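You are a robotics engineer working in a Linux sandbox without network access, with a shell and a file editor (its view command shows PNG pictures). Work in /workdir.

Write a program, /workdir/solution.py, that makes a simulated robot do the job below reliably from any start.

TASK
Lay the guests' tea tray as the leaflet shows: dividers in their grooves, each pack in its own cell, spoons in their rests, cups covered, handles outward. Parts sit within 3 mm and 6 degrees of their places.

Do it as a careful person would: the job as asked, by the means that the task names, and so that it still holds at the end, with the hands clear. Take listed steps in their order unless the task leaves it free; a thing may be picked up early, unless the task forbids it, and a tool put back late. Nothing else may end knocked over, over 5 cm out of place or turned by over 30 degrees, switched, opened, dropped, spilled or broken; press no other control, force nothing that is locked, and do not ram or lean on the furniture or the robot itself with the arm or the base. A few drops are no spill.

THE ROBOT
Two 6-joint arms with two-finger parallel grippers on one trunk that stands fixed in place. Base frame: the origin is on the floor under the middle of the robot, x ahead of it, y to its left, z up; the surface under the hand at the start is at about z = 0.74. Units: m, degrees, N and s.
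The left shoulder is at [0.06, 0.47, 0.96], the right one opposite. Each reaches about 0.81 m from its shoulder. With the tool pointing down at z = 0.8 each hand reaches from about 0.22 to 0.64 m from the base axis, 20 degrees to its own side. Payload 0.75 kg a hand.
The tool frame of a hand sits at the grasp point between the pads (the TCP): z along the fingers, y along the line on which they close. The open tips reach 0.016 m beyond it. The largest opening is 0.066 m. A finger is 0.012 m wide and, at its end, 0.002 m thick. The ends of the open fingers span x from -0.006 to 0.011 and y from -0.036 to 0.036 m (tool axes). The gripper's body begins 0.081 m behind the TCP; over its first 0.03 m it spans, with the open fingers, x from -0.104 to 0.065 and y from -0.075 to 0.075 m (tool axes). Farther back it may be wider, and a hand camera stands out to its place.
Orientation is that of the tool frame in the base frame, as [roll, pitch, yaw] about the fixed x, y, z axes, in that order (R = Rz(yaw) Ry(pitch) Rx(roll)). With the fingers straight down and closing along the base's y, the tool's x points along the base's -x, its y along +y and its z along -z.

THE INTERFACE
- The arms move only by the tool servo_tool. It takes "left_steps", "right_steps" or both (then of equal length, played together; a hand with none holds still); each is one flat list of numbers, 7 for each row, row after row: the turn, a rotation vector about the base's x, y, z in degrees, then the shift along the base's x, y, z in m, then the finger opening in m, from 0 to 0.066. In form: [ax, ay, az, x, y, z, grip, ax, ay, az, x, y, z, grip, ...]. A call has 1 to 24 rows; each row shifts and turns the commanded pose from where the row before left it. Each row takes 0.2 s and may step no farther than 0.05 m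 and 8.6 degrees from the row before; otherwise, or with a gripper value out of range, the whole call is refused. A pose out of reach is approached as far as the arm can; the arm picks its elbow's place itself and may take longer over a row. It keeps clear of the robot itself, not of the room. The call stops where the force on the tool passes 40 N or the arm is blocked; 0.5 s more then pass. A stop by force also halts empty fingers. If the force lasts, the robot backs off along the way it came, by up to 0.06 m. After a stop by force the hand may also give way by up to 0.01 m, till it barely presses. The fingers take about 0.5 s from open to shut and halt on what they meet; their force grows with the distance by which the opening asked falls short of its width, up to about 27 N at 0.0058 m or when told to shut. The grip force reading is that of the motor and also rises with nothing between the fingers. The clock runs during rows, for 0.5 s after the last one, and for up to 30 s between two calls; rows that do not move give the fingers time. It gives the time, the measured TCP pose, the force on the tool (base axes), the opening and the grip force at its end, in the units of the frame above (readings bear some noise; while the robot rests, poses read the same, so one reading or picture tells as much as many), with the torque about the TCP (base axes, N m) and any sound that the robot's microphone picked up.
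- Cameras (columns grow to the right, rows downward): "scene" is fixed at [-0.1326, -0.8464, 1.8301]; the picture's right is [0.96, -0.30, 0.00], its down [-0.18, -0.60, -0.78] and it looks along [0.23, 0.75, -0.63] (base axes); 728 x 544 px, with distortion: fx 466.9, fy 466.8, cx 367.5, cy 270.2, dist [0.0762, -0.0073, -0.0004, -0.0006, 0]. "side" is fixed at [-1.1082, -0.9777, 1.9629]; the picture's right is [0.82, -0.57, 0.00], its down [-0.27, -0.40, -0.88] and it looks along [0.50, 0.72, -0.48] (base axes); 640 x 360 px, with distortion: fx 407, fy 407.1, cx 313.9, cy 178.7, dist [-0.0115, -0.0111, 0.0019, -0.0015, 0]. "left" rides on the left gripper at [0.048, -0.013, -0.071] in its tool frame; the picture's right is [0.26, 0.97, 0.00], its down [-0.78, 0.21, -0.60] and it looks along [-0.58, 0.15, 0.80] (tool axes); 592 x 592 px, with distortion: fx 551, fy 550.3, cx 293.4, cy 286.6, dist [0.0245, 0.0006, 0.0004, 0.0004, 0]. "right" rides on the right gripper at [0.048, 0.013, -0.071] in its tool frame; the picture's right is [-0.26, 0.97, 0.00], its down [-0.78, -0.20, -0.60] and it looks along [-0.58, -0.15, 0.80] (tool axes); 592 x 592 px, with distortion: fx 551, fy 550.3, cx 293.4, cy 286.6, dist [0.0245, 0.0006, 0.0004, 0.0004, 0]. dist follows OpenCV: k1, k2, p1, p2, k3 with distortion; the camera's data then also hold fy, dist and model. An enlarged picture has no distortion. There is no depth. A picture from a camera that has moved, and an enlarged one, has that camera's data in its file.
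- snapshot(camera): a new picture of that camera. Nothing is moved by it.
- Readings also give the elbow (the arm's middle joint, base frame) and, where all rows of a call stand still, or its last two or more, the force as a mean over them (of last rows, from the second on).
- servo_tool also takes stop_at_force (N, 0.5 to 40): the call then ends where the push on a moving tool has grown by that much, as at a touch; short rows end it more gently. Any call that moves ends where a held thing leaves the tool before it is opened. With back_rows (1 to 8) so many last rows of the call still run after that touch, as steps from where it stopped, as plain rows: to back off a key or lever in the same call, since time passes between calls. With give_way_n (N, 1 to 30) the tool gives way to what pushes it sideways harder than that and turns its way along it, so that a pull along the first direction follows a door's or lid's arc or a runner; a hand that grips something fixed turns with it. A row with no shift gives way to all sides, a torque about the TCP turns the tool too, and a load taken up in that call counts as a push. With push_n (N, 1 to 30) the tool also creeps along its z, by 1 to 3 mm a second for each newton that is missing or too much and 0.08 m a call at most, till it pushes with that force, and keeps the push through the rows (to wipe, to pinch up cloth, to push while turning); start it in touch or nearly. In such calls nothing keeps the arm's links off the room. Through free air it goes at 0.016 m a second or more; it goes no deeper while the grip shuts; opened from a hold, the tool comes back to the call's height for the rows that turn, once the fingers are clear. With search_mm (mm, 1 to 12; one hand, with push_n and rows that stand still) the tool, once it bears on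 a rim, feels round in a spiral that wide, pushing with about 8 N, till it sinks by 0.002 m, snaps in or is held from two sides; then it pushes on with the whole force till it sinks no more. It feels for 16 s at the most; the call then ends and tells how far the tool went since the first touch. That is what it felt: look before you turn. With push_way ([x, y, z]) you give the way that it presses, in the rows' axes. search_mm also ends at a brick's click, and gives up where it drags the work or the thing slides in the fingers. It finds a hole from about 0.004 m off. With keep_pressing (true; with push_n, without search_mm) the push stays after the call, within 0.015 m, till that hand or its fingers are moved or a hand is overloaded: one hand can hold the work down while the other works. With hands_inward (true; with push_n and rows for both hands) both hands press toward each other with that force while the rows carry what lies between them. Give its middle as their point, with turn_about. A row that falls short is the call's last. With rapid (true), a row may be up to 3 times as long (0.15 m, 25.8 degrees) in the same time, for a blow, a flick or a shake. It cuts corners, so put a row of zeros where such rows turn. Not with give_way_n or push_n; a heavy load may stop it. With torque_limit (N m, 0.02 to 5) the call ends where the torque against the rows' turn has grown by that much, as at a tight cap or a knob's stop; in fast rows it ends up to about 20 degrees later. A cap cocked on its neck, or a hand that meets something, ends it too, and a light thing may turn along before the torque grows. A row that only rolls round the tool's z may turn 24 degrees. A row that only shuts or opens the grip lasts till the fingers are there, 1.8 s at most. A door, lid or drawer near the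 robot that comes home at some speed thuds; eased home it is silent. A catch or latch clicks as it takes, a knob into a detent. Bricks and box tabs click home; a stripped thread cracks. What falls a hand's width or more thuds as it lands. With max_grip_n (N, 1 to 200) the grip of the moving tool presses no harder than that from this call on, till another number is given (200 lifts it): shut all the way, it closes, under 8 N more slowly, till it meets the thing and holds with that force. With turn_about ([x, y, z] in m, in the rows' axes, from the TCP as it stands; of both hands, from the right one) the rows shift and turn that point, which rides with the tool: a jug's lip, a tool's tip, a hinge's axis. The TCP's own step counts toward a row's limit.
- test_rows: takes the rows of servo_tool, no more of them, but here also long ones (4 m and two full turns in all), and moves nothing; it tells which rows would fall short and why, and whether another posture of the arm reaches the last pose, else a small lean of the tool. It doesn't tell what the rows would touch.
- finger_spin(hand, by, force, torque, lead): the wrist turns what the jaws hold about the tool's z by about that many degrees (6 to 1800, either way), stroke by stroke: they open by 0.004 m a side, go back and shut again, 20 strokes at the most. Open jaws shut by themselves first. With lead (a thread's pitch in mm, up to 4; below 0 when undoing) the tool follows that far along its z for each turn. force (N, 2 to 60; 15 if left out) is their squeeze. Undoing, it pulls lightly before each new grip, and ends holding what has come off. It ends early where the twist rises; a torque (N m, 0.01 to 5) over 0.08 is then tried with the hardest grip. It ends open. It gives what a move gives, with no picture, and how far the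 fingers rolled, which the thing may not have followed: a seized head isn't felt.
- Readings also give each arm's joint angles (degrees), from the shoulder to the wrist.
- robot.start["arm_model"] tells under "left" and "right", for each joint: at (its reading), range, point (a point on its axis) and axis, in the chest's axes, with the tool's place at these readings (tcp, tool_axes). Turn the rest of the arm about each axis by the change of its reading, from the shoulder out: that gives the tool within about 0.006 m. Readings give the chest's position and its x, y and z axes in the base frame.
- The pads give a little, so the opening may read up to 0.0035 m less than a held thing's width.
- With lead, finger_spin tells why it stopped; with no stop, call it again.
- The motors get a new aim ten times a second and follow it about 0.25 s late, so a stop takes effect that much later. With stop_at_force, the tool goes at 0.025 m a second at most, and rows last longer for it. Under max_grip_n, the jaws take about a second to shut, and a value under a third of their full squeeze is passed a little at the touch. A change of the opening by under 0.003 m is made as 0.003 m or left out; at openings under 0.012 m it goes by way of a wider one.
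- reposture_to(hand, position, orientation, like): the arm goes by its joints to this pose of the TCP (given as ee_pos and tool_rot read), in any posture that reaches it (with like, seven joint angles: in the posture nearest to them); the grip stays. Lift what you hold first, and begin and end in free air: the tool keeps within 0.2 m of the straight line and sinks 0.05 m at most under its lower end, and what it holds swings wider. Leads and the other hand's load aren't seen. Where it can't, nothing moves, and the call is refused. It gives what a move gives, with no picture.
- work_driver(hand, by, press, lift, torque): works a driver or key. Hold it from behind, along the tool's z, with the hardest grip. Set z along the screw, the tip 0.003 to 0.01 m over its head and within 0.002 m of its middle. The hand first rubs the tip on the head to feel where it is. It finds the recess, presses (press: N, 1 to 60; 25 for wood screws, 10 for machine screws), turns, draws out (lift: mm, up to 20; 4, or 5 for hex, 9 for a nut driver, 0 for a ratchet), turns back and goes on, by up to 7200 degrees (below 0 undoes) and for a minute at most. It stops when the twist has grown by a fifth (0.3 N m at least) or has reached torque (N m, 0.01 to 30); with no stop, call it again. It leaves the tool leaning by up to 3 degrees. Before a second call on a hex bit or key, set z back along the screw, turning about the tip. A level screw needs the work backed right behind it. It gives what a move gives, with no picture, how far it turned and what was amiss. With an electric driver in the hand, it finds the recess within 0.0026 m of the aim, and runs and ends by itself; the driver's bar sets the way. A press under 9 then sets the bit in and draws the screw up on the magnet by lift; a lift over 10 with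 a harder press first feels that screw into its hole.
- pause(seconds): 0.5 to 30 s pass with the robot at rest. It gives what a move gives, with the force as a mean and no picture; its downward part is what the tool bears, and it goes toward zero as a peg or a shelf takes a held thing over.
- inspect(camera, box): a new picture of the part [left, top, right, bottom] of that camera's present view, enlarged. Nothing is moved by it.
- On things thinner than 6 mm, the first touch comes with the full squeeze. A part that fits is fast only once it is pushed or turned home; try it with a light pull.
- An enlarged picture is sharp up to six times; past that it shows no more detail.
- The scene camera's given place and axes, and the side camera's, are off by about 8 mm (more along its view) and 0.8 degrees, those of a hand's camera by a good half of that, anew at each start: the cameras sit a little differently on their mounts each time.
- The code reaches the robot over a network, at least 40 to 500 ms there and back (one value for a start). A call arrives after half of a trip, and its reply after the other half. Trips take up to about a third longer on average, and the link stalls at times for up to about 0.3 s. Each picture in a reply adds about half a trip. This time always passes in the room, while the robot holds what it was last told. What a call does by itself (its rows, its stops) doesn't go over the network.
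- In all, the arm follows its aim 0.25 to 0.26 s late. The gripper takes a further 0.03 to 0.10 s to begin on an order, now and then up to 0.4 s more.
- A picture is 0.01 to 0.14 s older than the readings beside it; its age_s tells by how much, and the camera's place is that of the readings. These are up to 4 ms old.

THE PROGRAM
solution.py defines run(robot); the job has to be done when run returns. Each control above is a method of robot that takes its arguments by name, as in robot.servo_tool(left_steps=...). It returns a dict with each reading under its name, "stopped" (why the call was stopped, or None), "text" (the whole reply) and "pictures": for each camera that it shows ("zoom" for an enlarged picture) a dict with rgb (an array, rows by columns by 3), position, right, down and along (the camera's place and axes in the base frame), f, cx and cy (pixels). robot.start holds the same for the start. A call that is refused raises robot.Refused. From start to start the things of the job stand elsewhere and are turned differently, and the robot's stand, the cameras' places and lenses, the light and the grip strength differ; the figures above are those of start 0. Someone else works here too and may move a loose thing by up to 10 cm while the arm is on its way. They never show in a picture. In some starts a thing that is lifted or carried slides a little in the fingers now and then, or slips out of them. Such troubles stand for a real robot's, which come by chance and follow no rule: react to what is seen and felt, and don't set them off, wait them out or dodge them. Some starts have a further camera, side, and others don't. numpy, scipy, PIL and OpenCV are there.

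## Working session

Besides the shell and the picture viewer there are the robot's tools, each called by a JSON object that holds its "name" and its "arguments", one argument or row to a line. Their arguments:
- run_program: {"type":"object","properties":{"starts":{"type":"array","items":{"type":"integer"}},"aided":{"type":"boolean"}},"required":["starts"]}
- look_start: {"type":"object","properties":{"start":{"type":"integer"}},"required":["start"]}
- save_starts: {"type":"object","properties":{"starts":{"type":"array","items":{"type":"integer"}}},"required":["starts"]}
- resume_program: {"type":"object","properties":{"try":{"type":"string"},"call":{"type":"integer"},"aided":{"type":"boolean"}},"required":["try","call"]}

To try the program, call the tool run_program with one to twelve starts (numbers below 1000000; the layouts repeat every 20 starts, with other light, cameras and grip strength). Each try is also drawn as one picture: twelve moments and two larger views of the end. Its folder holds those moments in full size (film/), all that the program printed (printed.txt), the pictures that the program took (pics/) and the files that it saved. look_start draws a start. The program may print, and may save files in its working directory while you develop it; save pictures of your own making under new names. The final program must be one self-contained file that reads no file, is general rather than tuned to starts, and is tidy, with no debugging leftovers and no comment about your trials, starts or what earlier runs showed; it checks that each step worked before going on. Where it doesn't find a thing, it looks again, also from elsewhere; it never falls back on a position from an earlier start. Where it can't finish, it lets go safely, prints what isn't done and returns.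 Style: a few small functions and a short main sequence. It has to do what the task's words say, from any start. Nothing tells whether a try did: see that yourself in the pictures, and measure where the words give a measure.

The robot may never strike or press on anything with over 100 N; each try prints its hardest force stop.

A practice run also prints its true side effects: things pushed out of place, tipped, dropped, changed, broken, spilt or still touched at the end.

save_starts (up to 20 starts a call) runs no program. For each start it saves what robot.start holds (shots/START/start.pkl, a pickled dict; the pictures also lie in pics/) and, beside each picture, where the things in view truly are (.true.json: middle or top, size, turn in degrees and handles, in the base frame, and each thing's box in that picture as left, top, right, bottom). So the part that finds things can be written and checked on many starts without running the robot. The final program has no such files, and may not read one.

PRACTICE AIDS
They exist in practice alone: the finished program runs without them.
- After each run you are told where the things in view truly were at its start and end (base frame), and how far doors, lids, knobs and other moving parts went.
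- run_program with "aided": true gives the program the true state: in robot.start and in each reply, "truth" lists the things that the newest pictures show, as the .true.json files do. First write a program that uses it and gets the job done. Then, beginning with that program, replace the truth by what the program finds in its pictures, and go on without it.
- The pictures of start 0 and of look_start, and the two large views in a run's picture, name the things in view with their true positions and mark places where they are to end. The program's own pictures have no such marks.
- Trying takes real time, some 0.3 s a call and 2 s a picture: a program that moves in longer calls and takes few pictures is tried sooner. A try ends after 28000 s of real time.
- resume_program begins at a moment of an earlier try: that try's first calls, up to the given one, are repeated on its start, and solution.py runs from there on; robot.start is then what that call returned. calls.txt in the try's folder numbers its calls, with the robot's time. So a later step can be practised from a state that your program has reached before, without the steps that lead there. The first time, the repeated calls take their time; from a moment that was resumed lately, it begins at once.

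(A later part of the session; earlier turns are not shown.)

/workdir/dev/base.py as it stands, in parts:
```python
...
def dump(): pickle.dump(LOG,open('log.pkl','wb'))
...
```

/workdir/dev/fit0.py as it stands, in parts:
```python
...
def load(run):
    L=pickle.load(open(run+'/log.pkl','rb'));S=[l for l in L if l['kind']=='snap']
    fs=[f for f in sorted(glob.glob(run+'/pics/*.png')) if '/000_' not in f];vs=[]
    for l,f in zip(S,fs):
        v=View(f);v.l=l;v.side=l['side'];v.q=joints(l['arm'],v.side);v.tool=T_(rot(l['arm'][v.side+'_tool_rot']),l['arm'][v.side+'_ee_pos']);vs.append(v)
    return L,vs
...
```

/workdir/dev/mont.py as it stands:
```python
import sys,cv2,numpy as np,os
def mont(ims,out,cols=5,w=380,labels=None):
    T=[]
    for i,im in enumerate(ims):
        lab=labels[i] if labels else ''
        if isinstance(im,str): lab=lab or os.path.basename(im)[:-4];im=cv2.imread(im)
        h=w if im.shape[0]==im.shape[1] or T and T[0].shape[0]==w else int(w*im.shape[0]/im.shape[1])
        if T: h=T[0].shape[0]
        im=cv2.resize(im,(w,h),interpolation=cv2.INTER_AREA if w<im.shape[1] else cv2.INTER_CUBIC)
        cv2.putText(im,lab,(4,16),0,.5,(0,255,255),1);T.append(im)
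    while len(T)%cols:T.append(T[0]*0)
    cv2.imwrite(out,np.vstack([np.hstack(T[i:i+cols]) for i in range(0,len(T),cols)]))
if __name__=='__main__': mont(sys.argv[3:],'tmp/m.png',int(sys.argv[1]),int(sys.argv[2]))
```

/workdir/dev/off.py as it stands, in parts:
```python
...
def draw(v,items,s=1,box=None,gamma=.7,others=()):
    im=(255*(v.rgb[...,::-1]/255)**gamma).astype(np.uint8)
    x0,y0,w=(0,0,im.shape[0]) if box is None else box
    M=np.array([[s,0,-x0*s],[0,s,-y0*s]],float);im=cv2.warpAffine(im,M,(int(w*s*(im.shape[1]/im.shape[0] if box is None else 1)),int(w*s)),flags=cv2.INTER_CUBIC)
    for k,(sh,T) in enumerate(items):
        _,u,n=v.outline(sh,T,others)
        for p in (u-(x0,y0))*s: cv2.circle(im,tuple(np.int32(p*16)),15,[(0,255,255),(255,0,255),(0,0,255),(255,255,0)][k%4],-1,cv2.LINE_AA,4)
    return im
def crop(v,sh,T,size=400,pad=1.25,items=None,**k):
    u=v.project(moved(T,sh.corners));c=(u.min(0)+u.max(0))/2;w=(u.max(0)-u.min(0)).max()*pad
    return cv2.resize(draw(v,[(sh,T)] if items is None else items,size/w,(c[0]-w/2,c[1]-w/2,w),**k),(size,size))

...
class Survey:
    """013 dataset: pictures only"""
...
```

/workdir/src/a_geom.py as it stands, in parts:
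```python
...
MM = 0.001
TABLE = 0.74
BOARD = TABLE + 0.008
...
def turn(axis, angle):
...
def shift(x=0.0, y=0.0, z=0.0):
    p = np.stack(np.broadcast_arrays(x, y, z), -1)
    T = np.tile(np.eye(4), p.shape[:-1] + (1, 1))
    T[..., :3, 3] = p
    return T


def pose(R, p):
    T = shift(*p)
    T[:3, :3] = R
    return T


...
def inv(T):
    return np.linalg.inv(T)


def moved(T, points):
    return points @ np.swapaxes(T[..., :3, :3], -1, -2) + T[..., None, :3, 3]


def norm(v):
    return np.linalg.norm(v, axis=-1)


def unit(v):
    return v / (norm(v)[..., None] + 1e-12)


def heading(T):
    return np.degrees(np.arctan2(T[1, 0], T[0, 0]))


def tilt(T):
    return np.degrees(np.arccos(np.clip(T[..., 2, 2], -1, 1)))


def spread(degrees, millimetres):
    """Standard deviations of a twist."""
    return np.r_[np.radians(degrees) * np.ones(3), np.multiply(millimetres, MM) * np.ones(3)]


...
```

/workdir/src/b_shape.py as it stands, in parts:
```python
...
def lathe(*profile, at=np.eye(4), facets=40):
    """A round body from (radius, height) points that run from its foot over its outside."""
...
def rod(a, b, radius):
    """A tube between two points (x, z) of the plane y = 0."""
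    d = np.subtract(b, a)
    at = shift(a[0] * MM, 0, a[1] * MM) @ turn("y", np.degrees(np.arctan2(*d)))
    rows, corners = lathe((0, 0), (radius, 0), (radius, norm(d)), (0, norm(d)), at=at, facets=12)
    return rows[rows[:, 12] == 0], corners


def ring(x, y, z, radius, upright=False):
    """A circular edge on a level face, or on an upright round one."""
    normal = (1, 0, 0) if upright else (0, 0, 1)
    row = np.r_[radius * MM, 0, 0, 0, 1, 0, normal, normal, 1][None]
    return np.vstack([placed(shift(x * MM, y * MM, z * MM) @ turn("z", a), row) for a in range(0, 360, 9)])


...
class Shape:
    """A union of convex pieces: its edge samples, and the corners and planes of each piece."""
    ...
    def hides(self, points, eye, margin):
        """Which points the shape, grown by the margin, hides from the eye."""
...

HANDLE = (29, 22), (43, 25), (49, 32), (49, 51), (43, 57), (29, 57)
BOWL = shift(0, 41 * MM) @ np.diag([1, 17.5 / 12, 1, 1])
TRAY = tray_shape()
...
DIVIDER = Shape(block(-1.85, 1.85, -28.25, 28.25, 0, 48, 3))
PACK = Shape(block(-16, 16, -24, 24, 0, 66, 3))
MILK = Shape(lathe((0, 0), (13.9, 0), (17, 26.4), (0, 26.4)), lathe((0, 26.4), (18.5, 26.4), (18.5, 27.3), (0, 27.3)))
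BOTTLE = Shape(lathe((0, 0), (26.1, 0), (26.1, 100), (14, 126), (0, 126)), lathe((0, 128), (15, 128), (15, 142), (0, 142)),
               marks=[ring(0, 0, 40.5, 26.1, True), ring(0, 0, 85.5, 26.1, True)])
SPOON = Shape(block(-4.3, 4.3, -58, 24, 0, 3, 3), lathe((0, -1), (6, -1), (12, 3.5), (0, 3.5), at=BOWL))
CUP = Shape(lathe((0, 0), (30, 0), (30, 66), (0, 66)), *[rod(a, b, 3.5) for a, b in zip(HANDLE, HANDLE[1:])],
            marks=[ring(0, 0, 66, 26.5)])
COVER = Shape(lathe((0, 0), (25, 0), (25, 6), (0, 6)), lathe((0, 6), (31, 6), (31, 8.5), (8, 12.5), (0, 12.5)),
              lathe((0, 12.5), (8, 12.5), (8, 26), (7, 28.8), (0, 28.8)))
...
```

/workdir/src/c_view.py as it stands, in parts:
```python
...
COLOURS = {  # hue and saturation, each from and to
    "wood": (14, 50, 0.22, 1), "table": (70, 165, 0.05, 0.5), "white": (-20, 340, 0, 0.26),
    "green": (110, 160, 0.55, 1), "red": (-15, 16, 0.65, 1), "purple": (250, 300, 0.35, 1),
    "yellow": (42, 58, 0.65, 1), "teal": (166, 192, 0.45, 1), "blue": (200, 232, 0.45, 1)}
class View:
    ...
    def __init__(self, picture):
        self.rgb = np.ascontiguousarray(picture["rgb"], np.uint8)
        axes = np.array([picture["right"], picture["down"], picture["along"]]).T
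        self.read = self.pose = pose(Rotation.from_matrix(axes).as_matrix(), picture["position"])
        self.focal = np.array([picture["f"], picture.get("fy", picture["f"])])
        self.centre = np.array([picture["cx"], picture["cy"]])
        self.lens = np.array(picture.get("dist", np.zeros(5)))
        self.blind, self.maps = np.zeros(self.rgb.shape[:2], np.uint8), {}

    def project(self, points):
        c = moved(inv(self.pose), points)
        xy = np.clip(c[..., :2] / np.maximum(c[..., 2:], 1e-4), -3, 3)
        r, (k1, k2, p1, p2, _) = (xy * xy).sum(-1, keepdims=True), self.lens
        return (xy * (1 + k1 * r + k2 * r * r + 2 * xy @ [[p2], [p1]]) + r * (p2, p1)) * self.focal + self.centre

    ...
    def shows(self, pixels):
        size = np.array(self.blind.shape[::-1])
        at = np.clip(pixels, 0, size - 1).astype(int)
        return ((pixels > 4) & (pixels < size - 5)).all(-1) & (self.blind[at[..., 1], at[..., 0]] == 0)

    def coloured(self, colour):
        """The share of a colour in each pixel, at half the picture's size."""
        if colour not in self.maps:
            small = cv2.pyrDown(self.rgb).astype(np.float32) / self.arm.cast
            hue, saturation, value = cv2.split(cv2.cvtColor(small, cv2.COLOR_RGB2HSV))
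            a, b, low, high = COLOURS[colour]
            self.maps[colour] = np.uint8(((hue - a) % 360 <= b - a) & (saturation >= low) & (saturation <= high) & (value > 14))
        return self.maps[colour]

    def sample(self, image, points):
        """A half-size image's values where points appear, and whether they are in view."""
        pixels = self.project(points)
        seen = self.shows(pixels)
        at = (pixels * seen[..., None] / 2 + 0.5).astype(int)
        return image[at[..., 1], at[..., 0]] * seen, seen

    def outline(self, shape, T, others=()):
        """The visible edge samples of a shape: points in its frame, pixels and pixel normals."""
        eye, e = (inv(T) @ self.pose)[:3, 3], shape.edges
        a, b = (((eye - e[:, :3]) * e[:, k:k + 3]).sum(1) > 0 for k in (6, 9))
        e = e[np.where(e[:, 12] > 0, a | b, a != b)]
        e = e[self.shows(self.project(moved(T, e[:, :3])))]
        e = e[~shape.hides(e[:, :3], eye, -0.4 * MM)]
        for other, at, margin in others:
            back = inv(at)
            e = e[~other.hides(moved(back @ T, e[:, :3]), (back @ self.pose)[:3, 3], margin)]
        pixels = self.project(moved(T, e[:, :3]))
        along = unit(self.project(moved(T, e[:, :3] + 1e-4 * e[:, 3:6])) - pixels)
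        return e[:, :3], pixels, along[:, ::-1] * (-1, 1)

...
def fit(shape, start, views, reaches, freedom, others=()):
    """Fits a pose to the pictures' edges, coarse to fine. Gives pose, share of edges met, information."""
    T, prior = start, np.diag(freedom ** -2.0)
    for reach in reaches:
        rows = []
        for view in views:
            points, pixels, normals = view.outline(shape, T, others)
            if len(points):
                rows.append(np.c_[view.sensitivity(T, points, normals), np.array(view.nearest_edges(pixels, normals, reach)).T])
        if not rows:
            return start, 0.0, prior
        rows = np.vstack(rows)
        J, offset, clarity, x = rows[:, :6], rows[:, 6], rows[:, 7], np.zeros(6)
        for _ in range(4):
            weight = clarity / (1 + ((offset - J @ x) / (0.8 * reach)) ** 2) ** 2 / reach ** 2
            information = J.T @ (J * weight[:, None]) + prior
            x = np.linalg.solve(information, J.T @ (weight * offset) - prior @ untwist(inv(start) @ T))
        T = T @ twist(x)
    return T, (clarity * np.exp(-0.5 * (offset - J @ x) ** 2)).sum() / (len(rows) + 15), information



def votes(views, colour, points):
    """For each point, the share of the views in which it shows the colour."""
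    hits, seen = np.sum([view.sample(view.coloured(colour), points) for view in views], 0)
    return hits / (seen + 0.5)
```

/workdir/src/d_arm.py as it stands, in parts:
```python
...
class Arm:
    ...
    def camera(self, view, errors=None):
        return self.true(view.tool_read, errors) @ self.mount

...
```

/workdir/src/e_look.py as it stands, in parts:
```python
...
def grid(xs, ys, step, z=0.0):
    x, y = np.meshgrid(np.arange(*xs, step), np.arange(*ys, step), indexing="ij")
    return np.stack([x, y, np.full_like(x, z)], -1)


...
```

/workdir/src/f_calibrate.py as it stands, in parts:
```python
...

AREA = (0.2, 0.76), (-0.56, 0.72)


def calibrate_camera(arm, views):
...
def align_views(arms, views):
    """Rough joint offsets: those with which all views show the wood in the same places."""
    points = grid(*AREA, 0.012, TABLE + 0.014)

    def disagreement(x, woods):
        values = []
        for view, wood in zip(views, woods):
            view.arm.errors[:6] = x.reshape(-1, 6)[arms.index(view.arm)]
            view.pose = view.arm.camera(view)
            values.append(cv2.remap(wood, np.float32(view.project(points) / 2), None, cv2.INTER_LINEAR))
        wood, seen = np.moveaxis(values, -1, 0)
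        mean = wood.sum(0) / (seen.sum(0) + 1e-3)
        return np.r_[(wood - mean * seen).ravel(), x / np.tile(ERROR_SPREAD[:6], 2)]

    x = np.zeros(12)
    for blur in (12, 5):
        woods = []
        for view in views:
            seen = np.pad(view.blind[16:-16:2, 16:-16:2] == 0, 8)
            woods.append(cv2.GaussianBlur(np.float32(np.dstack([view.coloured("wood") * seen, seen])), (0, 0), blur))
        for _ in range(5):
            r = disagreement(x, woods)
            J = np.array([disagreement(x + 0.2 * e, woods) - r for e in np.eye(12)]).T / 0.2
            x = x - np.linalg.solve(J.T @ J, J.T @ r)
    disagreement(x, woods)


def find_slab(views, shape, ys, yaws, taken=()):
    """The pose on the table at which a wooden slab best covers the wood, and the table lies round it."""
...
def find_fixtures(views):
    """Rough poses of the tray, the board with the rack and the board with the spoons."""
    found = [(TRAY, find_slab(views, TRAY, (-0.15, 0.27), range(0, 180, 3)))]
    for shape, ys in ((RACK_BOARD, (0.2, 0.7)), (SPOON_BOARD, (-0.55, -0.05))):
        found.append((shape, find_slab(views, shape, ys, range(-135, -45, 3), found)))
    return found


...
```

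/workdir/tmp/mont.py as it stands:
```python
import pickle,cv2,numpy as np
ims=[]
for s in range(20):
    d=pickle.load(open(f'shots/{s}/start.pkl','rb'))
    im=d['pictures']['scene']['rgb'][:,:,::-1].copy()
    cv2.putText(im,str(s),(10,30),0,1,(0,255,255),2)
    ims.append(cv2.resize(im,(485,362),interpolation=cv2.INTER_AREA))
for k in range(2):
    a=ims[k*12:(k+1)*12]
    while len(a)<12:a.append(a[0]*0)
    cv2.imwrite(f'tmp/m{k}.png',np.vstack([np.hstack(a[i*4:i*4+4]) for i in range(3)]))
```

```bash
cd /workdir
python - <<'E'
s=open('src/f_calibrate.py').read()
s=s.replace('''    found = [(TRAY, find_slab(views, TRAY, (-0.15, 0.27), range(0, 180, 3)))]
''','''    T = find_slab(views, TRAY, (-0.15, 0.27), range(0, 180, 3))
    found = [(TRAY, max(T, T @ turn("z", 180), key=lambda T: sum(fit(TRAY, T, [view], *STAGES[0])[1] for view in views)))]
''')
s=s.replace("AREA = (0.2, 0.76), (-0.56, 0.72)\n","AREA = (0.2, 0.76), (-0.56, 0.72)\nSTAGES = ((12, 8, 5, 3, 2), spread(2, 10)), ((6, 4, 2, 1), spread(1, 4)), ((2, 1, 1), spread(0.5, 2))\n")
open('src/f_calibrate.py','w').write(s)
s=open('src/c_view.py').read()
s=s.replace('''            a, b, low, high = COLOURS[colour]
            self.maps[colour] = np.uint8(((hue - a) % 360 <= b - a) & (saturation >= low) & (saturation <= high) & (value > 14))
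''','''            for name, (a, b, low, high) in COLOURS.items():
                self.maps[name] = ((hue - a) % 360 <= b - a) & (saturation >= low) & (saturation <= high) & (value > 14)
            self.maps["white"] &= ~self.maps["table"]
            self.maps["blue and white"] = self.maps["blue"] | self.maps["white"]
''').replace('"table": (70, 165, 0.05, 0.5), "white": (-20, 340, 0, 0.26)','"table": (75, 170, 0.08, 0.5), "white": (0, 360, 0, 0.3)').replace("The share of a colour in each pixel","Which pixels have a colour")
open('src/c_view.py','w').write(s)
s=open('dev/off.py').read()
s+='''
def calibrated(n):
    S=Survey(n);S.F,A=pickle.load(open(f'/workdir/tmp/cal{n}.pkl','rb'))
    for a,x in zip(S.arms.values(),A): a.errors,a.mount,a.cast,a.lens.blind=x;a.lens.pose=a.mount
    for v in S.views: v.pose=v.arm.camera(v);v.blind=v.arm.lens.blind
    tr=[t for t in S.truth if t['name']=='tea tray'][0]
    S.to_truth=shift(*tr['centre'][:2],TABLE)@turn('z',tr['yaw'])@inv(S.F[0][1])
    return S
'''
open('dev/off.py','w').write(s)
E
cat > src/g_find.py <<'E'


# ---------------------------------------------------------------- finding the parts

class Kind:
    """What parts of one kind share: shape, the ways it can lie, and its symmetry."""

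    def __init__(self, shape, rests, twins):
        self.shape, self.rests, self.twins = shape, np.array(rests), np.array(twins)
        low, high = shape.corners.min(0), shape.corners.max(0)
        self.middle = np.array([0, 0, high[2] / 2])
        cloud = np.random.default_rng(0).uniform(low - 7 * MM, high + 7 * MM, (6000, 3))
        depth = shape.depth(cloud)
        self.inside = cloud[(depth > 0) & (depth < 5 * MM)][:120]
        self.outside = cloud[(depth < -2 * MM) & (depth > -7 * MM)][:120]


UPRIGHT, HALF_TURNS, ANY_TURN = np.eye(4), turn("z", [0, 180]), turn("z", range(0, 360, 15))
DIVIDERS = Kind(DIVIDER, [turn("y", 90)], [*HALF_TURNS, *HALF_TURNS @ shift(z=48 * MM) @ turn("y", 180)])
PACKS = Kind(PACK, [UPRIGHT, turn("y", 90), turn("x", 90)], HALF_TURNS)
BOTTLES = Kind(BOTTLE, [UPRIGHT, turn("y", 90)], ANY_TURN)
MILKS = Kind(MILK, [UPRIGHT, turn("y", 80), turn("y", 180)], ANY_TURN)
SPOONS = Kind(SPOON, [UPRIGHT], [UPRIGHT])
CUPS = Kind(CUP, [UPRIGHT, turn("x", 90), turn("x", -90)], [UPRIGHT])
COVERS = Kind(COVER, [UPRIGHT, turn("y", 140)], ANY_TURN)


def likely_spots(kind, colour, views, points, count):
    """Where a patch of the colour and of about the part's size stands out."""
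    share, size = np.float32(votes(views, colour, points)), np.sqrt(kind.inside[:, :2].var(0).mean()) / 0.005
    contrast = cv2.GaussianBlur(share, (0, 0), 0.7 * size) - cv2.GaussianBlur(share, (0, 0), 2 * size)
    peaks = (contrast == cv2.dilate(contrast, np.ones((7, 7)))) & (contrast > 0.05)
    return points[peaks][np.argsort(-contrast[peaks])[:count]]


def rough_poses(kind, colour, views, spot):
    """Poses near a spot at which the shape best fills the colour's space; the best first."""
    step, rng = 0.003, np.random.default_rng(0)
    reach = norm(kind.outside - kind.middle).max() + 0.012
    origin = np.array([spot[0] - reach, spot[1] - reach, TABLE - 0.006])
    cells = np.mgrid[:2 * reach / step, :2 * reach / step, :(2 * reach) / step].transpose(1, 2, 3, 0)
    space = np.pad(votes(views, colour, origin + step * cells), 1)
    samples = np.vstack([kind.inside, kind.outside]) - kind.middle
    signs = np.r_[np.full(len(kind.inside), 1 / len(kind.inside)), np.full(len(kind.outside), -1 / len(kind.outside))]

    def worth(T):
        points = moved(T, samples)
        at = np.clip((points - origin) / step + 1.5, 0, np.array(space.shape) - 1).astype(int)
        foot = points[..., :len(kind.inside), 2].min(-1)
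        return space[at[..., 0], at[..., 1], at[..., 2]] @ signs - 5 * np.maximum(0, abs(foot - spot[2]) - 0.007)

    T = (turn("z", range(0, 360, 30))[:, None] @ kind.rests).reshape(-1, 4, 4)
    T = shift(spot[0], spot[1], spot[2] - moved(T, kind.shape.corners - kind.middle)[..., 2].min(1)) @ T
    for size in np.geomspace(1, 0.2, 10):
        steps = rng.normal(size=(len(T), 24, 6)) * size * spread(7, 5) * (np.arange(24) > 0)[:, None]
        tries = shift(*np.moveaxis(steps[..., 3:], -1, 0))
        tries[..., :3, :3] = Rotation.from_rotvec(steps[..., :3].reshape(-1, 3)).as_matrix().reshape(len(T), 24, 3, 3)
        tries = T[:, None] @ tries
        T = tries[np.arange(len(T)), worth(tries).argmax(1)]
    order = np.argsort(-worth(T))
    return T[order] @ shift(*-kind.middle), worth(T)[order]


def apart(kind, A, B):
    """How far the shape moves from one pose to another, its symmetry aside."""
    return norm(moved(A @ kind.twins, kind.inside[:30]) - moved(B, kind.inside[:30])).mean(-1).min()


def identify(kind, colour, views, spot, others):
    """The part's best pose near a spot, with a score from its edges and its colour."""
    tried, best = [], (0, None)
    for T, fill in zip(*rough_poses(kind, colour, views, spot)):
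        if len(tried) < 4 and fill > 0.05 and all(apart(kind, T, other) > 0.006 for other in tried):
            tried.append(T)
            T, score, _ = fit(kind.shape, T, views, (5, 3, 2, 1, 1), spread(8, 5), others)
            best = max(best, (score * np.sqrt(votes(views, colour, moved(T, kind.inside)).mean()), T), key=lambda b: b[0])
    return best
E
cat > dev/v5.py <<'E'
import off;from off import *
ims=[]
WANT=[('green',PACKS,'green',1),('breakfast',PACKS,'red',1),('coffee pack',PACKS,'purple',1),('sugar',PACKS,'yellow',1),('cover',COVERS,'teal',2),('bottle',BOTTLES,'blue and white',1),('tea cup',CUPS,'white',2),('milk',MILKS,'blue and white',2)]
for n in map(int,sys.argv[1:]):
    S=calibrated(n);vs=S.views;others=[]
    for name,kind,colour,cnt in WANT:
        t=time.time();P=grid((.24,.72),(-.52,.66),.005,BOARD+kind.middle[2]*.8);res=[]
        for sp in likely_spots(kind,colour,vs,P,cnt+2):
            sp=np.r_[sp[:2],TABLE+.005];ws=[v for v in vs if v.shows(v.project(sp+(0,0,.02)))]
            if any(sh.depth(moved(inv(T),sp[None]+(0,0,.015)))[0]>-.003 for sh,T,_ in others): continue
            sc,T=identify(kind,colour,ws,sp,others)
            if T is not None: res.append((sc,T,ws))
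        res.sort(key=lambda r:-r[0]);line=f'{n} {name[:6]} '
        for sc,T,ws in res[:cnt]:
            others.append((kind.shape,T,0));c=moved(S.to_truth@T,kind.shape.corners);c=(c.min(0)+c.max(0))/2
            tr=[t for t in S.truth if name in t['name']]
            if tr:
                tr=min(tr,key=lambda t:norm(t['centre']-c));line+=f"| {sc:.2f} d{norm(c-tr['centre'])*1e3:.0f} t{tilt(T):.0f}/{tr['tilt']} "
            else: line+=f'| {sc:.2f} t{tilt(T):.0f} '
            v=max(ws,key=lambda v:len(v.outline(kind.shape,T,others[:-1])[0])/norm(v.pose[:3,3]-T[:3,3]));ims.append(crop(v,kind.shape,T,150))
        print(line,'next',[round(float(r[0]),2) for r in res[cnt:]],f'{time.time()-t:.1f}s')
ims+=[ims[0]*0]*(-len(ims)%11)
cv2.imwrite('tmp/m.png',np.vstack([np.hstack(ims[i:i+11]) for i in range(0,len(ims),11)]))
E
sed -i 's/view.coloured("wood") \* seen/view.coloured("wood") \& seen/' src/f_calibrate.py
rm -f tmp/m.png; python dev/v5.py 1 5 11 18 2>&1 | tail -34
```

```text
1 green | 0.65 d2 t1/0  next [0.06, 0.05] 1.1s
1 breakf | 0.57 d2 t0/0  next [0.05] 0.6s
1 coffee | 0.68 d1 t89/90  next [0.19, 0.07] 1.0s
1 sugar | 0.68 d3 t89/90  next [0.12, 0.04] 0.9s
1 cover | 0.53 d3 t0/0 | 0.35 d4 t4/0  next [0.07, 0.06] 0.9s
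1 bottle | 0.48 t0  next [0.14, 0.11] 1.3s
1 tea cu | 0.54 d14 t0/0 | 0.48 d12 t0/0  next [0.2, 0.13] 1.3s
1 milk | 0.31 d4 t106/81 | 0.27 d609 t13/81  next [0.21, 0.11] 1.1s
5 green | 0.49 d2 t1/0  next [0.07, 0.04] 0.9s
5 breakf | 0.52 d2 t1/0  next [0.51, 0.03] 0.7s
5 coffee | 0.20 d1 t109/0  next [0.19, 0.11] 0.9s
5 sugar | 0.26 d3 t109/0  next [0.05] 0.5s
5 cover | 0.39 d12 t180/0 | 0.23 d11 t10/20  next [] 0.5s
5 bottle | 0.52 t0  next [0.16, 0.15] 1.5s
5 tea cu | 0.55 d17 t0/0 | 0.53 d15 t14/13  next [0.25] 1.1s
5 milk | 0.61 d3 t0/0 | 0.34 d6 t102/81  next [0.24, 0.19] 1.2s
11 green | 0.15 d10 t2/0  next [0.15, 0.05] 0.9s
11 breakf | 0.61 d4 t15/16  next [] 0.3s
11 coffee | 0.21 d34 t37/0  next [0.21, 0.21] 0.8s
11 sugar | 0.62 d2 t1/0  next [0.6, 0.05] 0.9s
11 cover | 0.56 d4 t0/0 | 0.51 d4 t0/0  next [] 0.5s
11 bottle | 0.55 t0  next [0.15, 0.14] 1.1s
11 tea cu | 0.28 d183 t54/11 | 0.28 d10 t9/0  next [0.26, 0.22] 1.0s
11 milk | 0.63 d3 t19/21 | 0.24 d652 t16/0  next [0.22, 0.1] 1.1s
18 green | 0.61 d1 t0/0  next [] 0.5s
18 breakf | 0.70 d1 t90/90  next [0.7] 0.5s
18 coffee | 0.63 d1 t0/0  next [0.23, 0.03] 0.8s
18 sugar | 0.59 d1 t0/0  next [0.08, 0.06] 0.9s
18 cover | 0.62 d2 t0/0 | 0.60 d2 t18/19  next [] 0.6s
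18 bottle | 0.52 t0  next [0.14, 0.09] 1.5s
18 tea cu | 0.59 d17 t0/0 | 0.58 d14 t0/0  next [0.14, 0.07] 1.3s
18 milk | 0.58 d1 t0/0 | 0.29 d4 t16/81  next [0.22, 0.2] 1.2s
```

View /workdir/tmp/m.png

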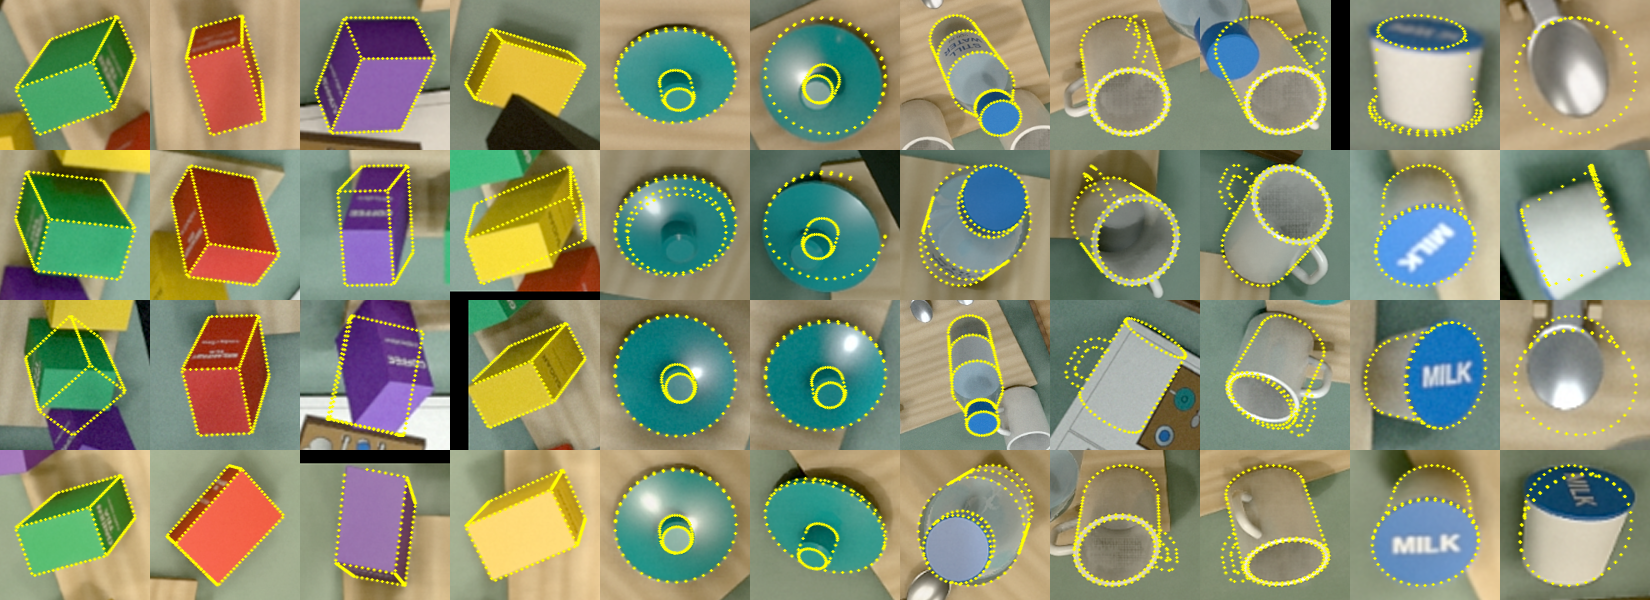

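```bash
cd /workdir; python - <<'E'
s=open('src/c_view.py').read()
s=s.replace("self.blind, self.maps = np.zeros(self.rgb.shape[:2], np.uint8), {}","self.blind, self.maps, self.inner_edges = np.zeros(self.rgb.shape[:2], np.uint8), {}, True")
s=s.replace("e = e[np.where(e[:, 12] > 0, a | b, a != b)]","e = e[np.where((e[:, 12] > 0) & self.inner_edges, a | b, a != b)]")
s=s.replace('''    def sample(self''','''    def stencil(self, colour):
        """This view with nothing in it but the outlines of one colour."""
        view = copy.copy(self)
        view.rgb = cv2.cvtColor(cv2.pyrUp(cv2.medianBlur(60 * np.uint8(self.coloured(colour)), 3)), cv2.COLOR_GRAY2RGB)
        view.inner_edges = False
        return view

    def sample(self''')
s=s.replace("np.exp(-0.5 * (offset - J @ x) ** 2)","np.exp(-0.5 * ((offset - J @ x) / reach) ** 2)")
open('src/c_view.py','w').write(s)
s=open('src/g_find.py').read()
i=s.index('def rough_poses');j=s.index('def apart');k=s.index('def identify')
s=s[:i]+s[j:k]+'''def distinct(kind, poses):
    kept = []
    for T in poses:
        if all(apart(kind, T, other) > 3 * MM for other in kept):
            kept.append(T)
    return kept


def best_views(views, point, count):
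    """Near views of a point, from directions well apart."""
    views, chosen = [v for v in views if v.shows(v.project(point + 0.015 * np.r_[np.eye(3), -np.eye(3)])).all()], []
    while views and len(chosen) < count:
        rays = np.array([view.pose[:3, 3] - point for view in chosen + views])
        gaps = norm(unit(rays[len(chosen):, None]) - unit(rays[:len(chosen)])).min(1, initial=1)
        chosen.append(views.pop(np.argmax((0.15 + gaps) / norm(rays[len(chosen):]))))
    return chosen


def identify(kind, colour, views, spot, others):
    """The part's best pose near a spot on the ground, with a score from its edges and its colour."""
    views = best_views(views, spot + kind.middle, 5)
    stencils = [view.stencil(colour) for view in views]
    T = (turn("z", range(0, 360, 30))[:, None] @ kind.rests).reshape(-1, 4, 4) @ shift(*-kind.middle)
    poses = distinct(kind, shift(spot[0], spot[1], spot[2] - moved(T, kind.shape.corners)[..., 2].min(1)) @ T)
    for pictures, reaches, keep in ((stencils, (10, 7, 4), 10), (stencils, (4, 2), 6), (views, (4, 2, 1, 1), 1)):
        fits = sorted((fit(kind.shape, T, pictures, reaches, spread(6, 6), others) for T in poses), key=lambda f: -f[1])
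        poses = distinct(kind, [f[0] for f in fits])[:keep]
    T, score, _ = fits[0]
    if kind is CUPS:
        T = max(T @ turn("z", range(0, 360, 10)), key=lambda T: fit(CUP_HANDLE, T, views, (2,), spread((0.1, 0.1, 3), 0.1), [*others, (CUP, T, -MM)])[1])
        T, score, _ = fit(CUP, T, views, (3, 2, 1, 1), spread(4, 3), others)
    return score * np.sqrt(votes(views, colour, moved(T, kind.inside)).mean()) if views else 0, T
'''
s=s.replace("        self.outside = cloud[(depth < -2 * MM) & (depth > -7 * MM)][:120]\n","")
s=s.replace('''        cloud = np.random.default_rng(0).uniform(low - 7 * MM, high + 7 * MM, (6000, 3))
        depth = shape.depth(cloud)
        self.inside = cloud[(depth > 0) & (depth < 5 * MM)][:120]
''','''        cloud = np.random.default_rng(0).uniform(low, high, (1500, 3))
        self.inside = cloud[shape.depth(cloud) > 0][:120]
''')
s=s.replace('CUPS = Kind(CUP, [UPRIGHT, turn("x", 90), turn("x", -90)]','CUPS = Kind(CUP, [UPRIGHT, turn("x", 90)]')
open('src/g_find.py','w').write(s)
s=open('src/b_shape.py').read()
s=s.replace('''CUP = Shape(lathe((0, 0), (30, 0), (30, 66), (0, 66)), *[rod(a, b, 3.5) for a, b in zip(HANDLE, HANDLE[1:])],
            marks=[ring(0, 0, 66, 26.5)])
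''','''CUP_HANDLE = Shape(*HANDLE)
CUP = Shape(lathe((0, 0), (30, 0), (30, 66), (0, 66)), *HANDLE, marks=[ring(0, 0, 66, 26.5)])
''').replace("HANDLE = (29, 22), (43, 25), (49, 32), (49, 51), (43, 57), (29, 57)","HANDLE = [rod(a, b, 3.5) for a, b in itertools.pairwise(((29, 22), (43, 25), (49, 32), (49, 51), (43, 57), (29, 57)))]")
open('src/b_shape.py','w').write(s)
s=open('dev/v5.py').read()
s=s.replace("vs=S.views;others=[]\n","""vs=S.views;others=[]
    for x in(-90,-35):
        T,sc,_=fit(SPOON,S.F[2][1]@shift(x*MM,-.076,.02),vs,(6,4,2,1,1),spread(2,4));others.append((SPOON,T,0))
""").replace("sp[None]+(0,0,.015)))[0]>-.003","sp[None]+(0,0,.015)))[0]>-.005")
s=s.replace("print(line,","if '-q' not in os.environ.get('Q','') or min(r[0] for r in res[:cnt])<.45: print(line,")
open('dev/v5.py','w').write(s)
E
rm -f tmp/m.png; Q=-q python dev/v5.py 1 5 11 18 2>&1 | tail -34
```

```text
18 bottle | 0.20 t93  next [0.09, 0.0] 1.0s
```

View /workdir/tmp/m.png

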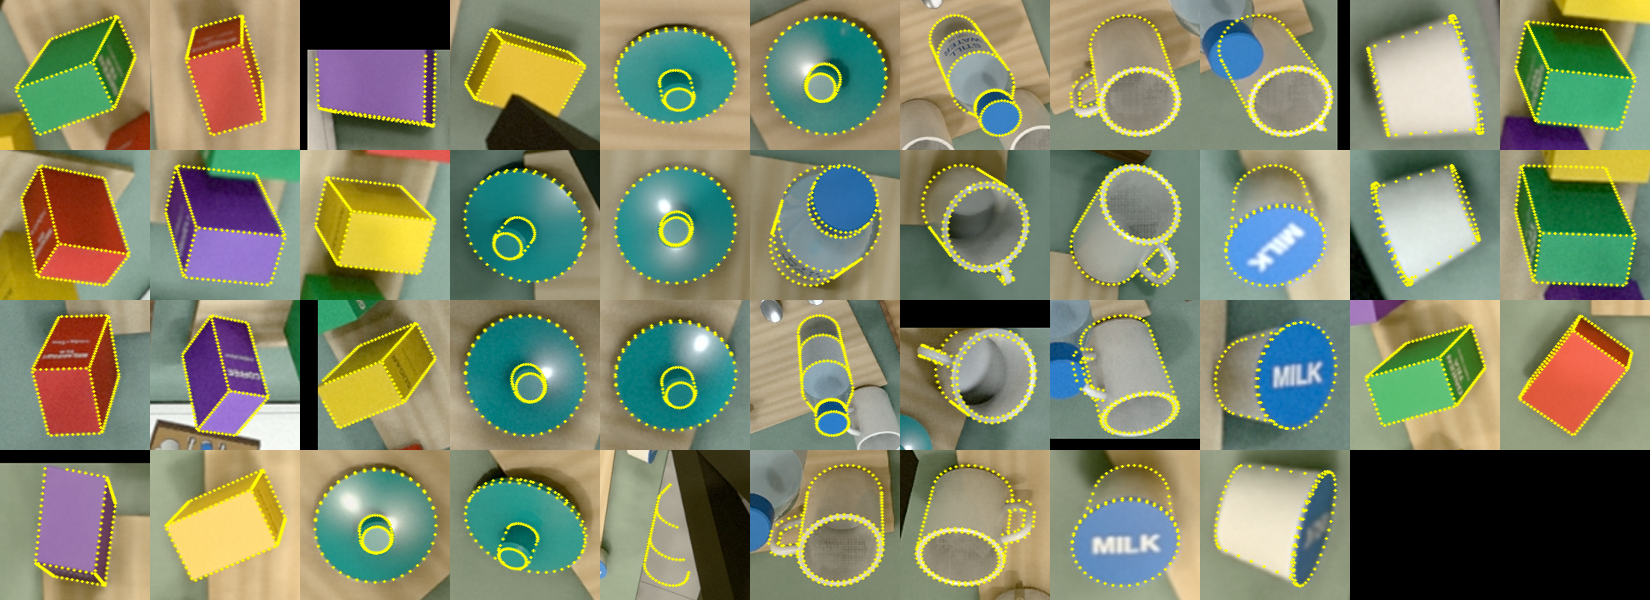

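```bash
cd /workdir; python - <<'E'
s=open('src/g_find.py').read()
i=s.index('def likely_spots');j=s.index('def apart')
s=s[:i]+'''def likely_spots(kind, colour, views, points, others):
    """Where a patch of the colour and of about the part's size stands out, the clearest first."""
    spots = []
    for rest in kind.rests[:2]:
        height, size = np.ptp(moved(rest, kind.inside)[:, 2]) * 0.6, np.sqrt(kind.inside[:, :2].var(0).mean()) / 0.005
        capped = kind is BOTTLES and rest[2, 2] == 1
        share = np.float32(votes(views, "blue" if capped else colour, points + (0, 0, 0.135 if capped else height)))
        contrast = cv2.GaussianBlur(share, (0, 0), 0.7 * size) - cv2.GaussianBlur(share, (0, 0), 2 * size)
        peaks = (contrast == cv2.dilate(contrast, np.ones((7, 7)))) & (contrast > 0.04)
        spots += zip(contrast[peaks] + capped, points[peaks])
    kept = []
    for _, spot in sorted(spots, key=lambda s: -s[0]):
        taken = any(shape.depth(moved(inv(T), spot + np.outer((0.01, 0.025), (0, 0, 1)))).max() > -4 * MM for shape, T, _ in others)
        if not taken and all(norm(spot - other) > 0.012 for other in kept):
            kept.append(spot)
    return kept


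'''+s[j:]
i=s.index('def identify')
s=s[:i]+'''def turned_to_handle(T, views, others):
    def likeness(T):
        edges = fit(CUP_HANDLE, T, views, (1.5,), spread((0.1, 0.1, 3), 0.1), [*others, (CUP, T, -2 * MM)])[1]
        return edges + 0.5 * votes(views, "white", moved(T, CUP_HANDLE.corners[::6])).mean()
    return max(T @ turn("z", range(0, 360, 8)), key=likeness)


def turned_to_label(T, views, others):
    """A pack bears its lettering on the upper half of its narrow faces."""
    def lettering(T):
        total = 0.0
        for view, s in itertools.product(views, (-1, 1)):
            face = T @ shift(y=s * 24 * MM) @ turn("x", 90)
            points, eye = moved(face, grid((-0.012, 0.0121), (0.037, 0.0591), 0.001)), view.pose[:3, 3]
            hidden = any(shape.hides(moved(inv(at), points[::6, ::6].reshape(-1, 3)), moved(inv(at), eye[None])[0], 0).any() for shape, at, _ in others)
            if unit(eye - face[:3, 3]) @ T[:3, 1] * s > 0.15 and view.shows(view.project(points)).all() and not hidden:
                patch = cv2.remap(view.rgb, np.float32(view.project(points)), None, cv2.INTER_LINEAR).mean(2)
                total += patch.std() / (patch.mean() + 10)
        return total
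    return max(T, T @ shift(z=66 * MM) @ turn("x", 180), key=lettering)


def likeness(kind, colour, views, T, edges):
    return edges * np.sqrt(votes(views, colour, moved(T, kind.inside)).mean())


def identify(kind, colour, all_views, spot, others):
    """The part's best pose near a spot on the ground, with a score from its edges and its colour."""
    views = best_views(all_views, spot + kind.middle / 2, 5)
    if len(views) < 2:
        return 0.0, None
    stencils = [view.stencil(colour) for view in views]
    T = (turn("z", range(0, 360, 30))[:, None] @ kind.rests).reshape(-1, 4, 4) @ shift(*-kind.middle)
    poses = distinct(kind, shift(spot[0], spot[1], spot[2] - moved(T, kind.shape.corners)[..., 2].min(1)) @ T)
    for pictures, reaches, keep in ((stencils, (10, 7, 4), 10), (stencils, (4, 2), 6), (views, (4, 2, 1, 1), 1)):
        fits = sorted((fit(kind.shape, T, pictures, reaches, spread(6, 6), others) for T in poses), key=lambda f: -f[1])
        poses = distinct(kind, [f[0] for f in fits])[:keep]
    views, T = best_views(all_views, spot + kind.middle / 2, 9), poses[0]
    if kind is CUPS:
        T = turned_to_handle(T, views, others)
    if kind is PACKS:
        T = turned_to_label(T, views, others)
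    T, score, _ = fit(kind.shape, T, views, (2, 1, 1), spread(4, 3), others)
    return likeness(kind, colour, views, T, score), T
'''
open('src/g_find.py','w').write(s)
E
cat > dev/v5.py <<'E'
import off;from off import *
ims=[]
WANT=[('green',PACKS,'green',1),('breakfast',PACKS,'red',1),('coffee pack',PACKS,'purple',1),('sugar',PACKS,'yellow',1),('cover',COVERS,'teal',2),('bottle',BOTTLES,'blue and white',1),('tea cup',CUPS,'white',2),('milk',MILKS,'blue and white',2)]
for n in map(int,sys.argv[1:]):
    S=calibrated(n);vs=S.views;others=[];line=f'{n}: ';t=time.time();found=[]
    for x in(-90,-35):
        T,sc,_=fit(SPOON,S.F[2][1]@shift(x*MM,-.076,.02),vs,(6,4,2,1,1),spread(2,4));others.append((SPOON,T,0));line+=f'sp{sc:.2f} ';found.append(('spoon',T))
    for x in(-75,0,75):
        T,sc,_=fit(DIVIDER,S.F[1][1]@shift(x*MM,0,.008),vs,(4,2,1,1),spread(2,2),[(*S.F[1],-.4*MM)]);others.append((DIVIDER,T,0));line+=f'dv{sc:.2f} ';found.append(('divider',T))
    for name,kind,colour,cnt in WANT:
        P=grid((.24,.72),(-.52,.66),.005,TABLE+.005);got=0;line+=f'| {name[:3]} '
        for sp in likely_spots(kind,colour,vs,P,others)[:8]:
            if got and norm(sp[:2]-others[-1][1][:2,3])<.025: continue
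            sc,T=identify(kind,colour,vs,sp,others)
            if sc<.36: line+=f'({sc:.2f}) ';continue
            others.append((kind.shape,T,0));got+=1;c=moved(S.to_truth@T,kind.shape.corners);c=(c.min(0)+c.max(0))/2;found.append((name,T))
            tr=[t for t in S.truth if name in t['name']];line+=f'{sc:.2f} '
            if tr:
                tr=min(tr,key=lambda t:norm(t['centre']-c));d=norm(c-tr['centre'])*1e3
                if d>6 or abs(tilt(T)-tr['tilt'])>3: line+=f"[d{d:.0f} t{tilt(T):.0f}/{tr['tilt']}] "
                if kind is CUPS or kind is PACKS:
                    e=(heading(S.to_truth@T)-tr['yaw']+90)%180-90
                    if abs(e)>3: line+=f'[yaw{e:.0f}] '
            v=max(best_views(vs,T[:3,3],4),key=lambda v:len(v.outline(kind.shape,T,others[:-1])[0])/norm(v.pose[:3,3]-T[:3,3]));ims.append(crop(v,kind.shape,T,120))
            if got==cnt: break
        if got<cnt: line+='MISSING '
    print(line,f'{time.time()-t:.0f}s');pickle.dump(found,open(f'tmp/found{n}.pkl','wb'))
ims+=[ims[0]*0]*(-len(ims)%11)
cv2.imwrite('tmp/m.png',np.vstack([np.hstack(ims[i:i+11]) for i in range(0,len(ims),11)]))
E
rm -f tmp/m.png; python dev/v5.py 0 1 2 3 4 5 7 11 13 15 18 2>&1 | tail -34
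```

```text
0: sp0.66 sp0.63 dv0.59 dv0.63 dv0.64 | gre 0.58 | bre 0.57 | cof 0.63 | sug 0.62 | cov 0.50 (0.34) 0.47 | bot 0.50 | tea 0.62 [d9 t13/14] (0.18) 0.55 [d6 t14/16] | mil (0.21) (0.13) (0.14) (0.07) (0.12) (0.00) (0.00) 0.60 MISSING  16s
1: sp0.64 sp0.66 dv0.57 dv0.59 dv0.60 | gre 0.68 | bre 0.59 | cof (0.25) 0.69 [yaw80] | sug 0.67 [yaw44] | cov 0.55 0.54 | bot 0.49 | tea 0.62 (0.14) 0.60 | mil 0.52 (0.08) (0.06) (0.07) (0.07) (0.11) (0.21) 0.52  18s
2: sp0.60 sp0.60 dv0.67 dv0.66 dv0.62 | gre 0.65 | bre 0.68 | cof 0.69 | sug 0.64 | cov 0.46 0.41 | bot 0.43 | tea (0.08) 0.49 (0.10) 0.55 | mil 0.62 (0.08) (0.09) (0.06) (0.09) (0.09) 0.59  17s
3: sp0.71 sp0.71 dv0.71 dv0.67 dv0.68 | gre 0.70 | bre 0.69 | cof 0.67 | sug 0.66 [d2 t180/0] | cov 0.56 0.61 | bot 0.52 | tea 0.67 [d7 t0/0] 0.65 [d7 t0/0] | mil 0.66 (0.06) (0.07) (0.09) 0.60  13s
4: sp0.67 sp0.66 dv0.60 dv0.60 dv0.64 | gre 0.41 | bre 0.46 | cof 0.62 | sug 0.57 | cov 0.53 0.52 | bot 0.51 | tea (0.14) 0.51 [d9 t14/15] (0.00) 0.63 | mil (0.09) (0.09) (0.07) (0.07) 0.59 0.49  15s
5: sp0.66 sp0.66 dv0.58 dv0.63 dv0.65 | gre 0.50 | bre 0.53 | cof 0.64 | sug 0.60 | cov 0.56 0.60 | bot 0.55 | tea 0.65 0.61 [d9 t13/13] | mil (0.20) 0.62 (0.11) 0.57  13s
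7: sp0.62 sp0.64 dv0.62 dv0.65 dv0.66 | gre 0.49 | bre 0.58 | cof 0.63 | sug 0.63 | cov 0.37 [d13 t180/0] 0.49 | bot 0.46 | tea 0.60 (0.07) 0.61 | mil (0.09) (0.07) (0.30) (0.00) (0.00) (0.10) 0.58 (0.13) MISSING  14s
11: sp0.68 sp0.70 dv0.62 dv0.61 dv0.67 | gre 0.60 | bre 0.61 | cof 0.58 | sug 0.64 | cov 0.49 0.57 | bot 0.55 | tea (0.11) 0.60 (0.32) (0.10) (0.07) (0.35) (0.00) (0.23) MISSING | mil (0.10) 0.63 0.61  15s
13: sp0.63 sp0.63 dv0.60 dv0.66 dv0.63 | gre 0.59 | bre 0.64 [yaw-47] | cof 0.66 | sug 0.68 | cov 0.46 0.44 | bot 0.44 | tea 0.68 0.59 | mil 0.65 0.62  11s
15: sp0.70 sp0.68 dv0.68 dv0.66 dv0.71 | gre 0.61 | bre 0.64 | cof 0.68 | sug 0.63 | cov 0.61 0.60 | bot 0.55 | tea (0.22) 0.66 [d10 t16/16] 0.71 [d8 t0/0] [yaw-3] | mil (0.20) (0.23) (0.08) 0.60 (0.06) (0.06) (0.21) (0.25) MISSING  17s
18: sp0.64 sp0.67 dv0.64 dv0.62 dv0.65 | gre 0.62 | bre 0.70 [yaw-33] | cof 0.63 | sug 0.58 | cov (0.36) 0.62 MISSING | bot 0.53 | tea 0.64 0.61 | mil (0.22) (0.22) (0.10) 0.57 (0.08) 0.60  14s
```

```bash
cd /workdir; cat > dev/v6.py <<'E'
import off;from off import *
ims=[]
for n,name,colour in((0,'milk','blue and white'),(7,'milk','blue and white'),(15,'milk','blue and white'),(11,'tea cup','white'),(18,'cover','teal'),(7,'cover','teal')):
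    S=calibrated(n);found=pickle.load(open(f'tmp/found{n}.pkl','rb'))
    for t in S.truth:
        if name in t['name']:
            p=moved(inv(S.to_truth),np.array([t['centre']]))[0]
            if any(a==name and norm(T[:2,3]-p[:2])<.02 and tilt(T)<100 for a,T in found): continue
            print(n,t['centre'],t['tilt']);row=[]
            for v in best_views(S.views,p,5):
                u=v.project(p);w=.055*550/norm(v.pose[:3,3]-p)*(1.3 if 'cup' in name else 1);box=(u[0]-w,u[1]-w,2*w)
                row+=[cv2.resize(draw(x,[],150/2/w,box),(150,150)) for x in(v,v.stencil(colour))]
            ims.append(np.hstack(row+[row[0]*0]*(10-len(row))))
cv2.imwrite('tmp/m.png',np.vstack(ims))
E
rm -f tmp/m.png; python dev/v6.py 2>&1 | tail
```

```text
0 [0.418, 0.504, 0.762] 0
Traceback (most recent call last):
  File "/workdir/dev/v6.py", line 11, in <module>
    u=v.project(p);w=.055*550/norm(v.pose[:3,3]-p)*(1.3 if 'cup' in name else 1);box=(u[0]-w,u[1]-w,2*w)
                                                                                             ~^^^
IndexError: index 1 is out of bounds for axis 0 with size 1
```

View /workdir/tmp/m.png

```text
The path /workdir/tmp/m.png does not exist. Please provide a valid path.
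```

```bash
cd /workdir; sed -i 's/u=v.project(p);/u=v.project(p)[0];/' dev/v6.py; rm -f tmp/m.png; python dev/v6.py 2>&1 | tail
```

```text
0 [0.418, 0.504, 0.762] 0
7 [0.404, 0.397, 0.762] 0
15 [0.354, 0.484, 0.762] 0
11 [0.674, -0.262, 0.779] 11
18 [0.37, -0.422, 0.761] 19
7 [0.485, -0.42, 0.762] 0
```

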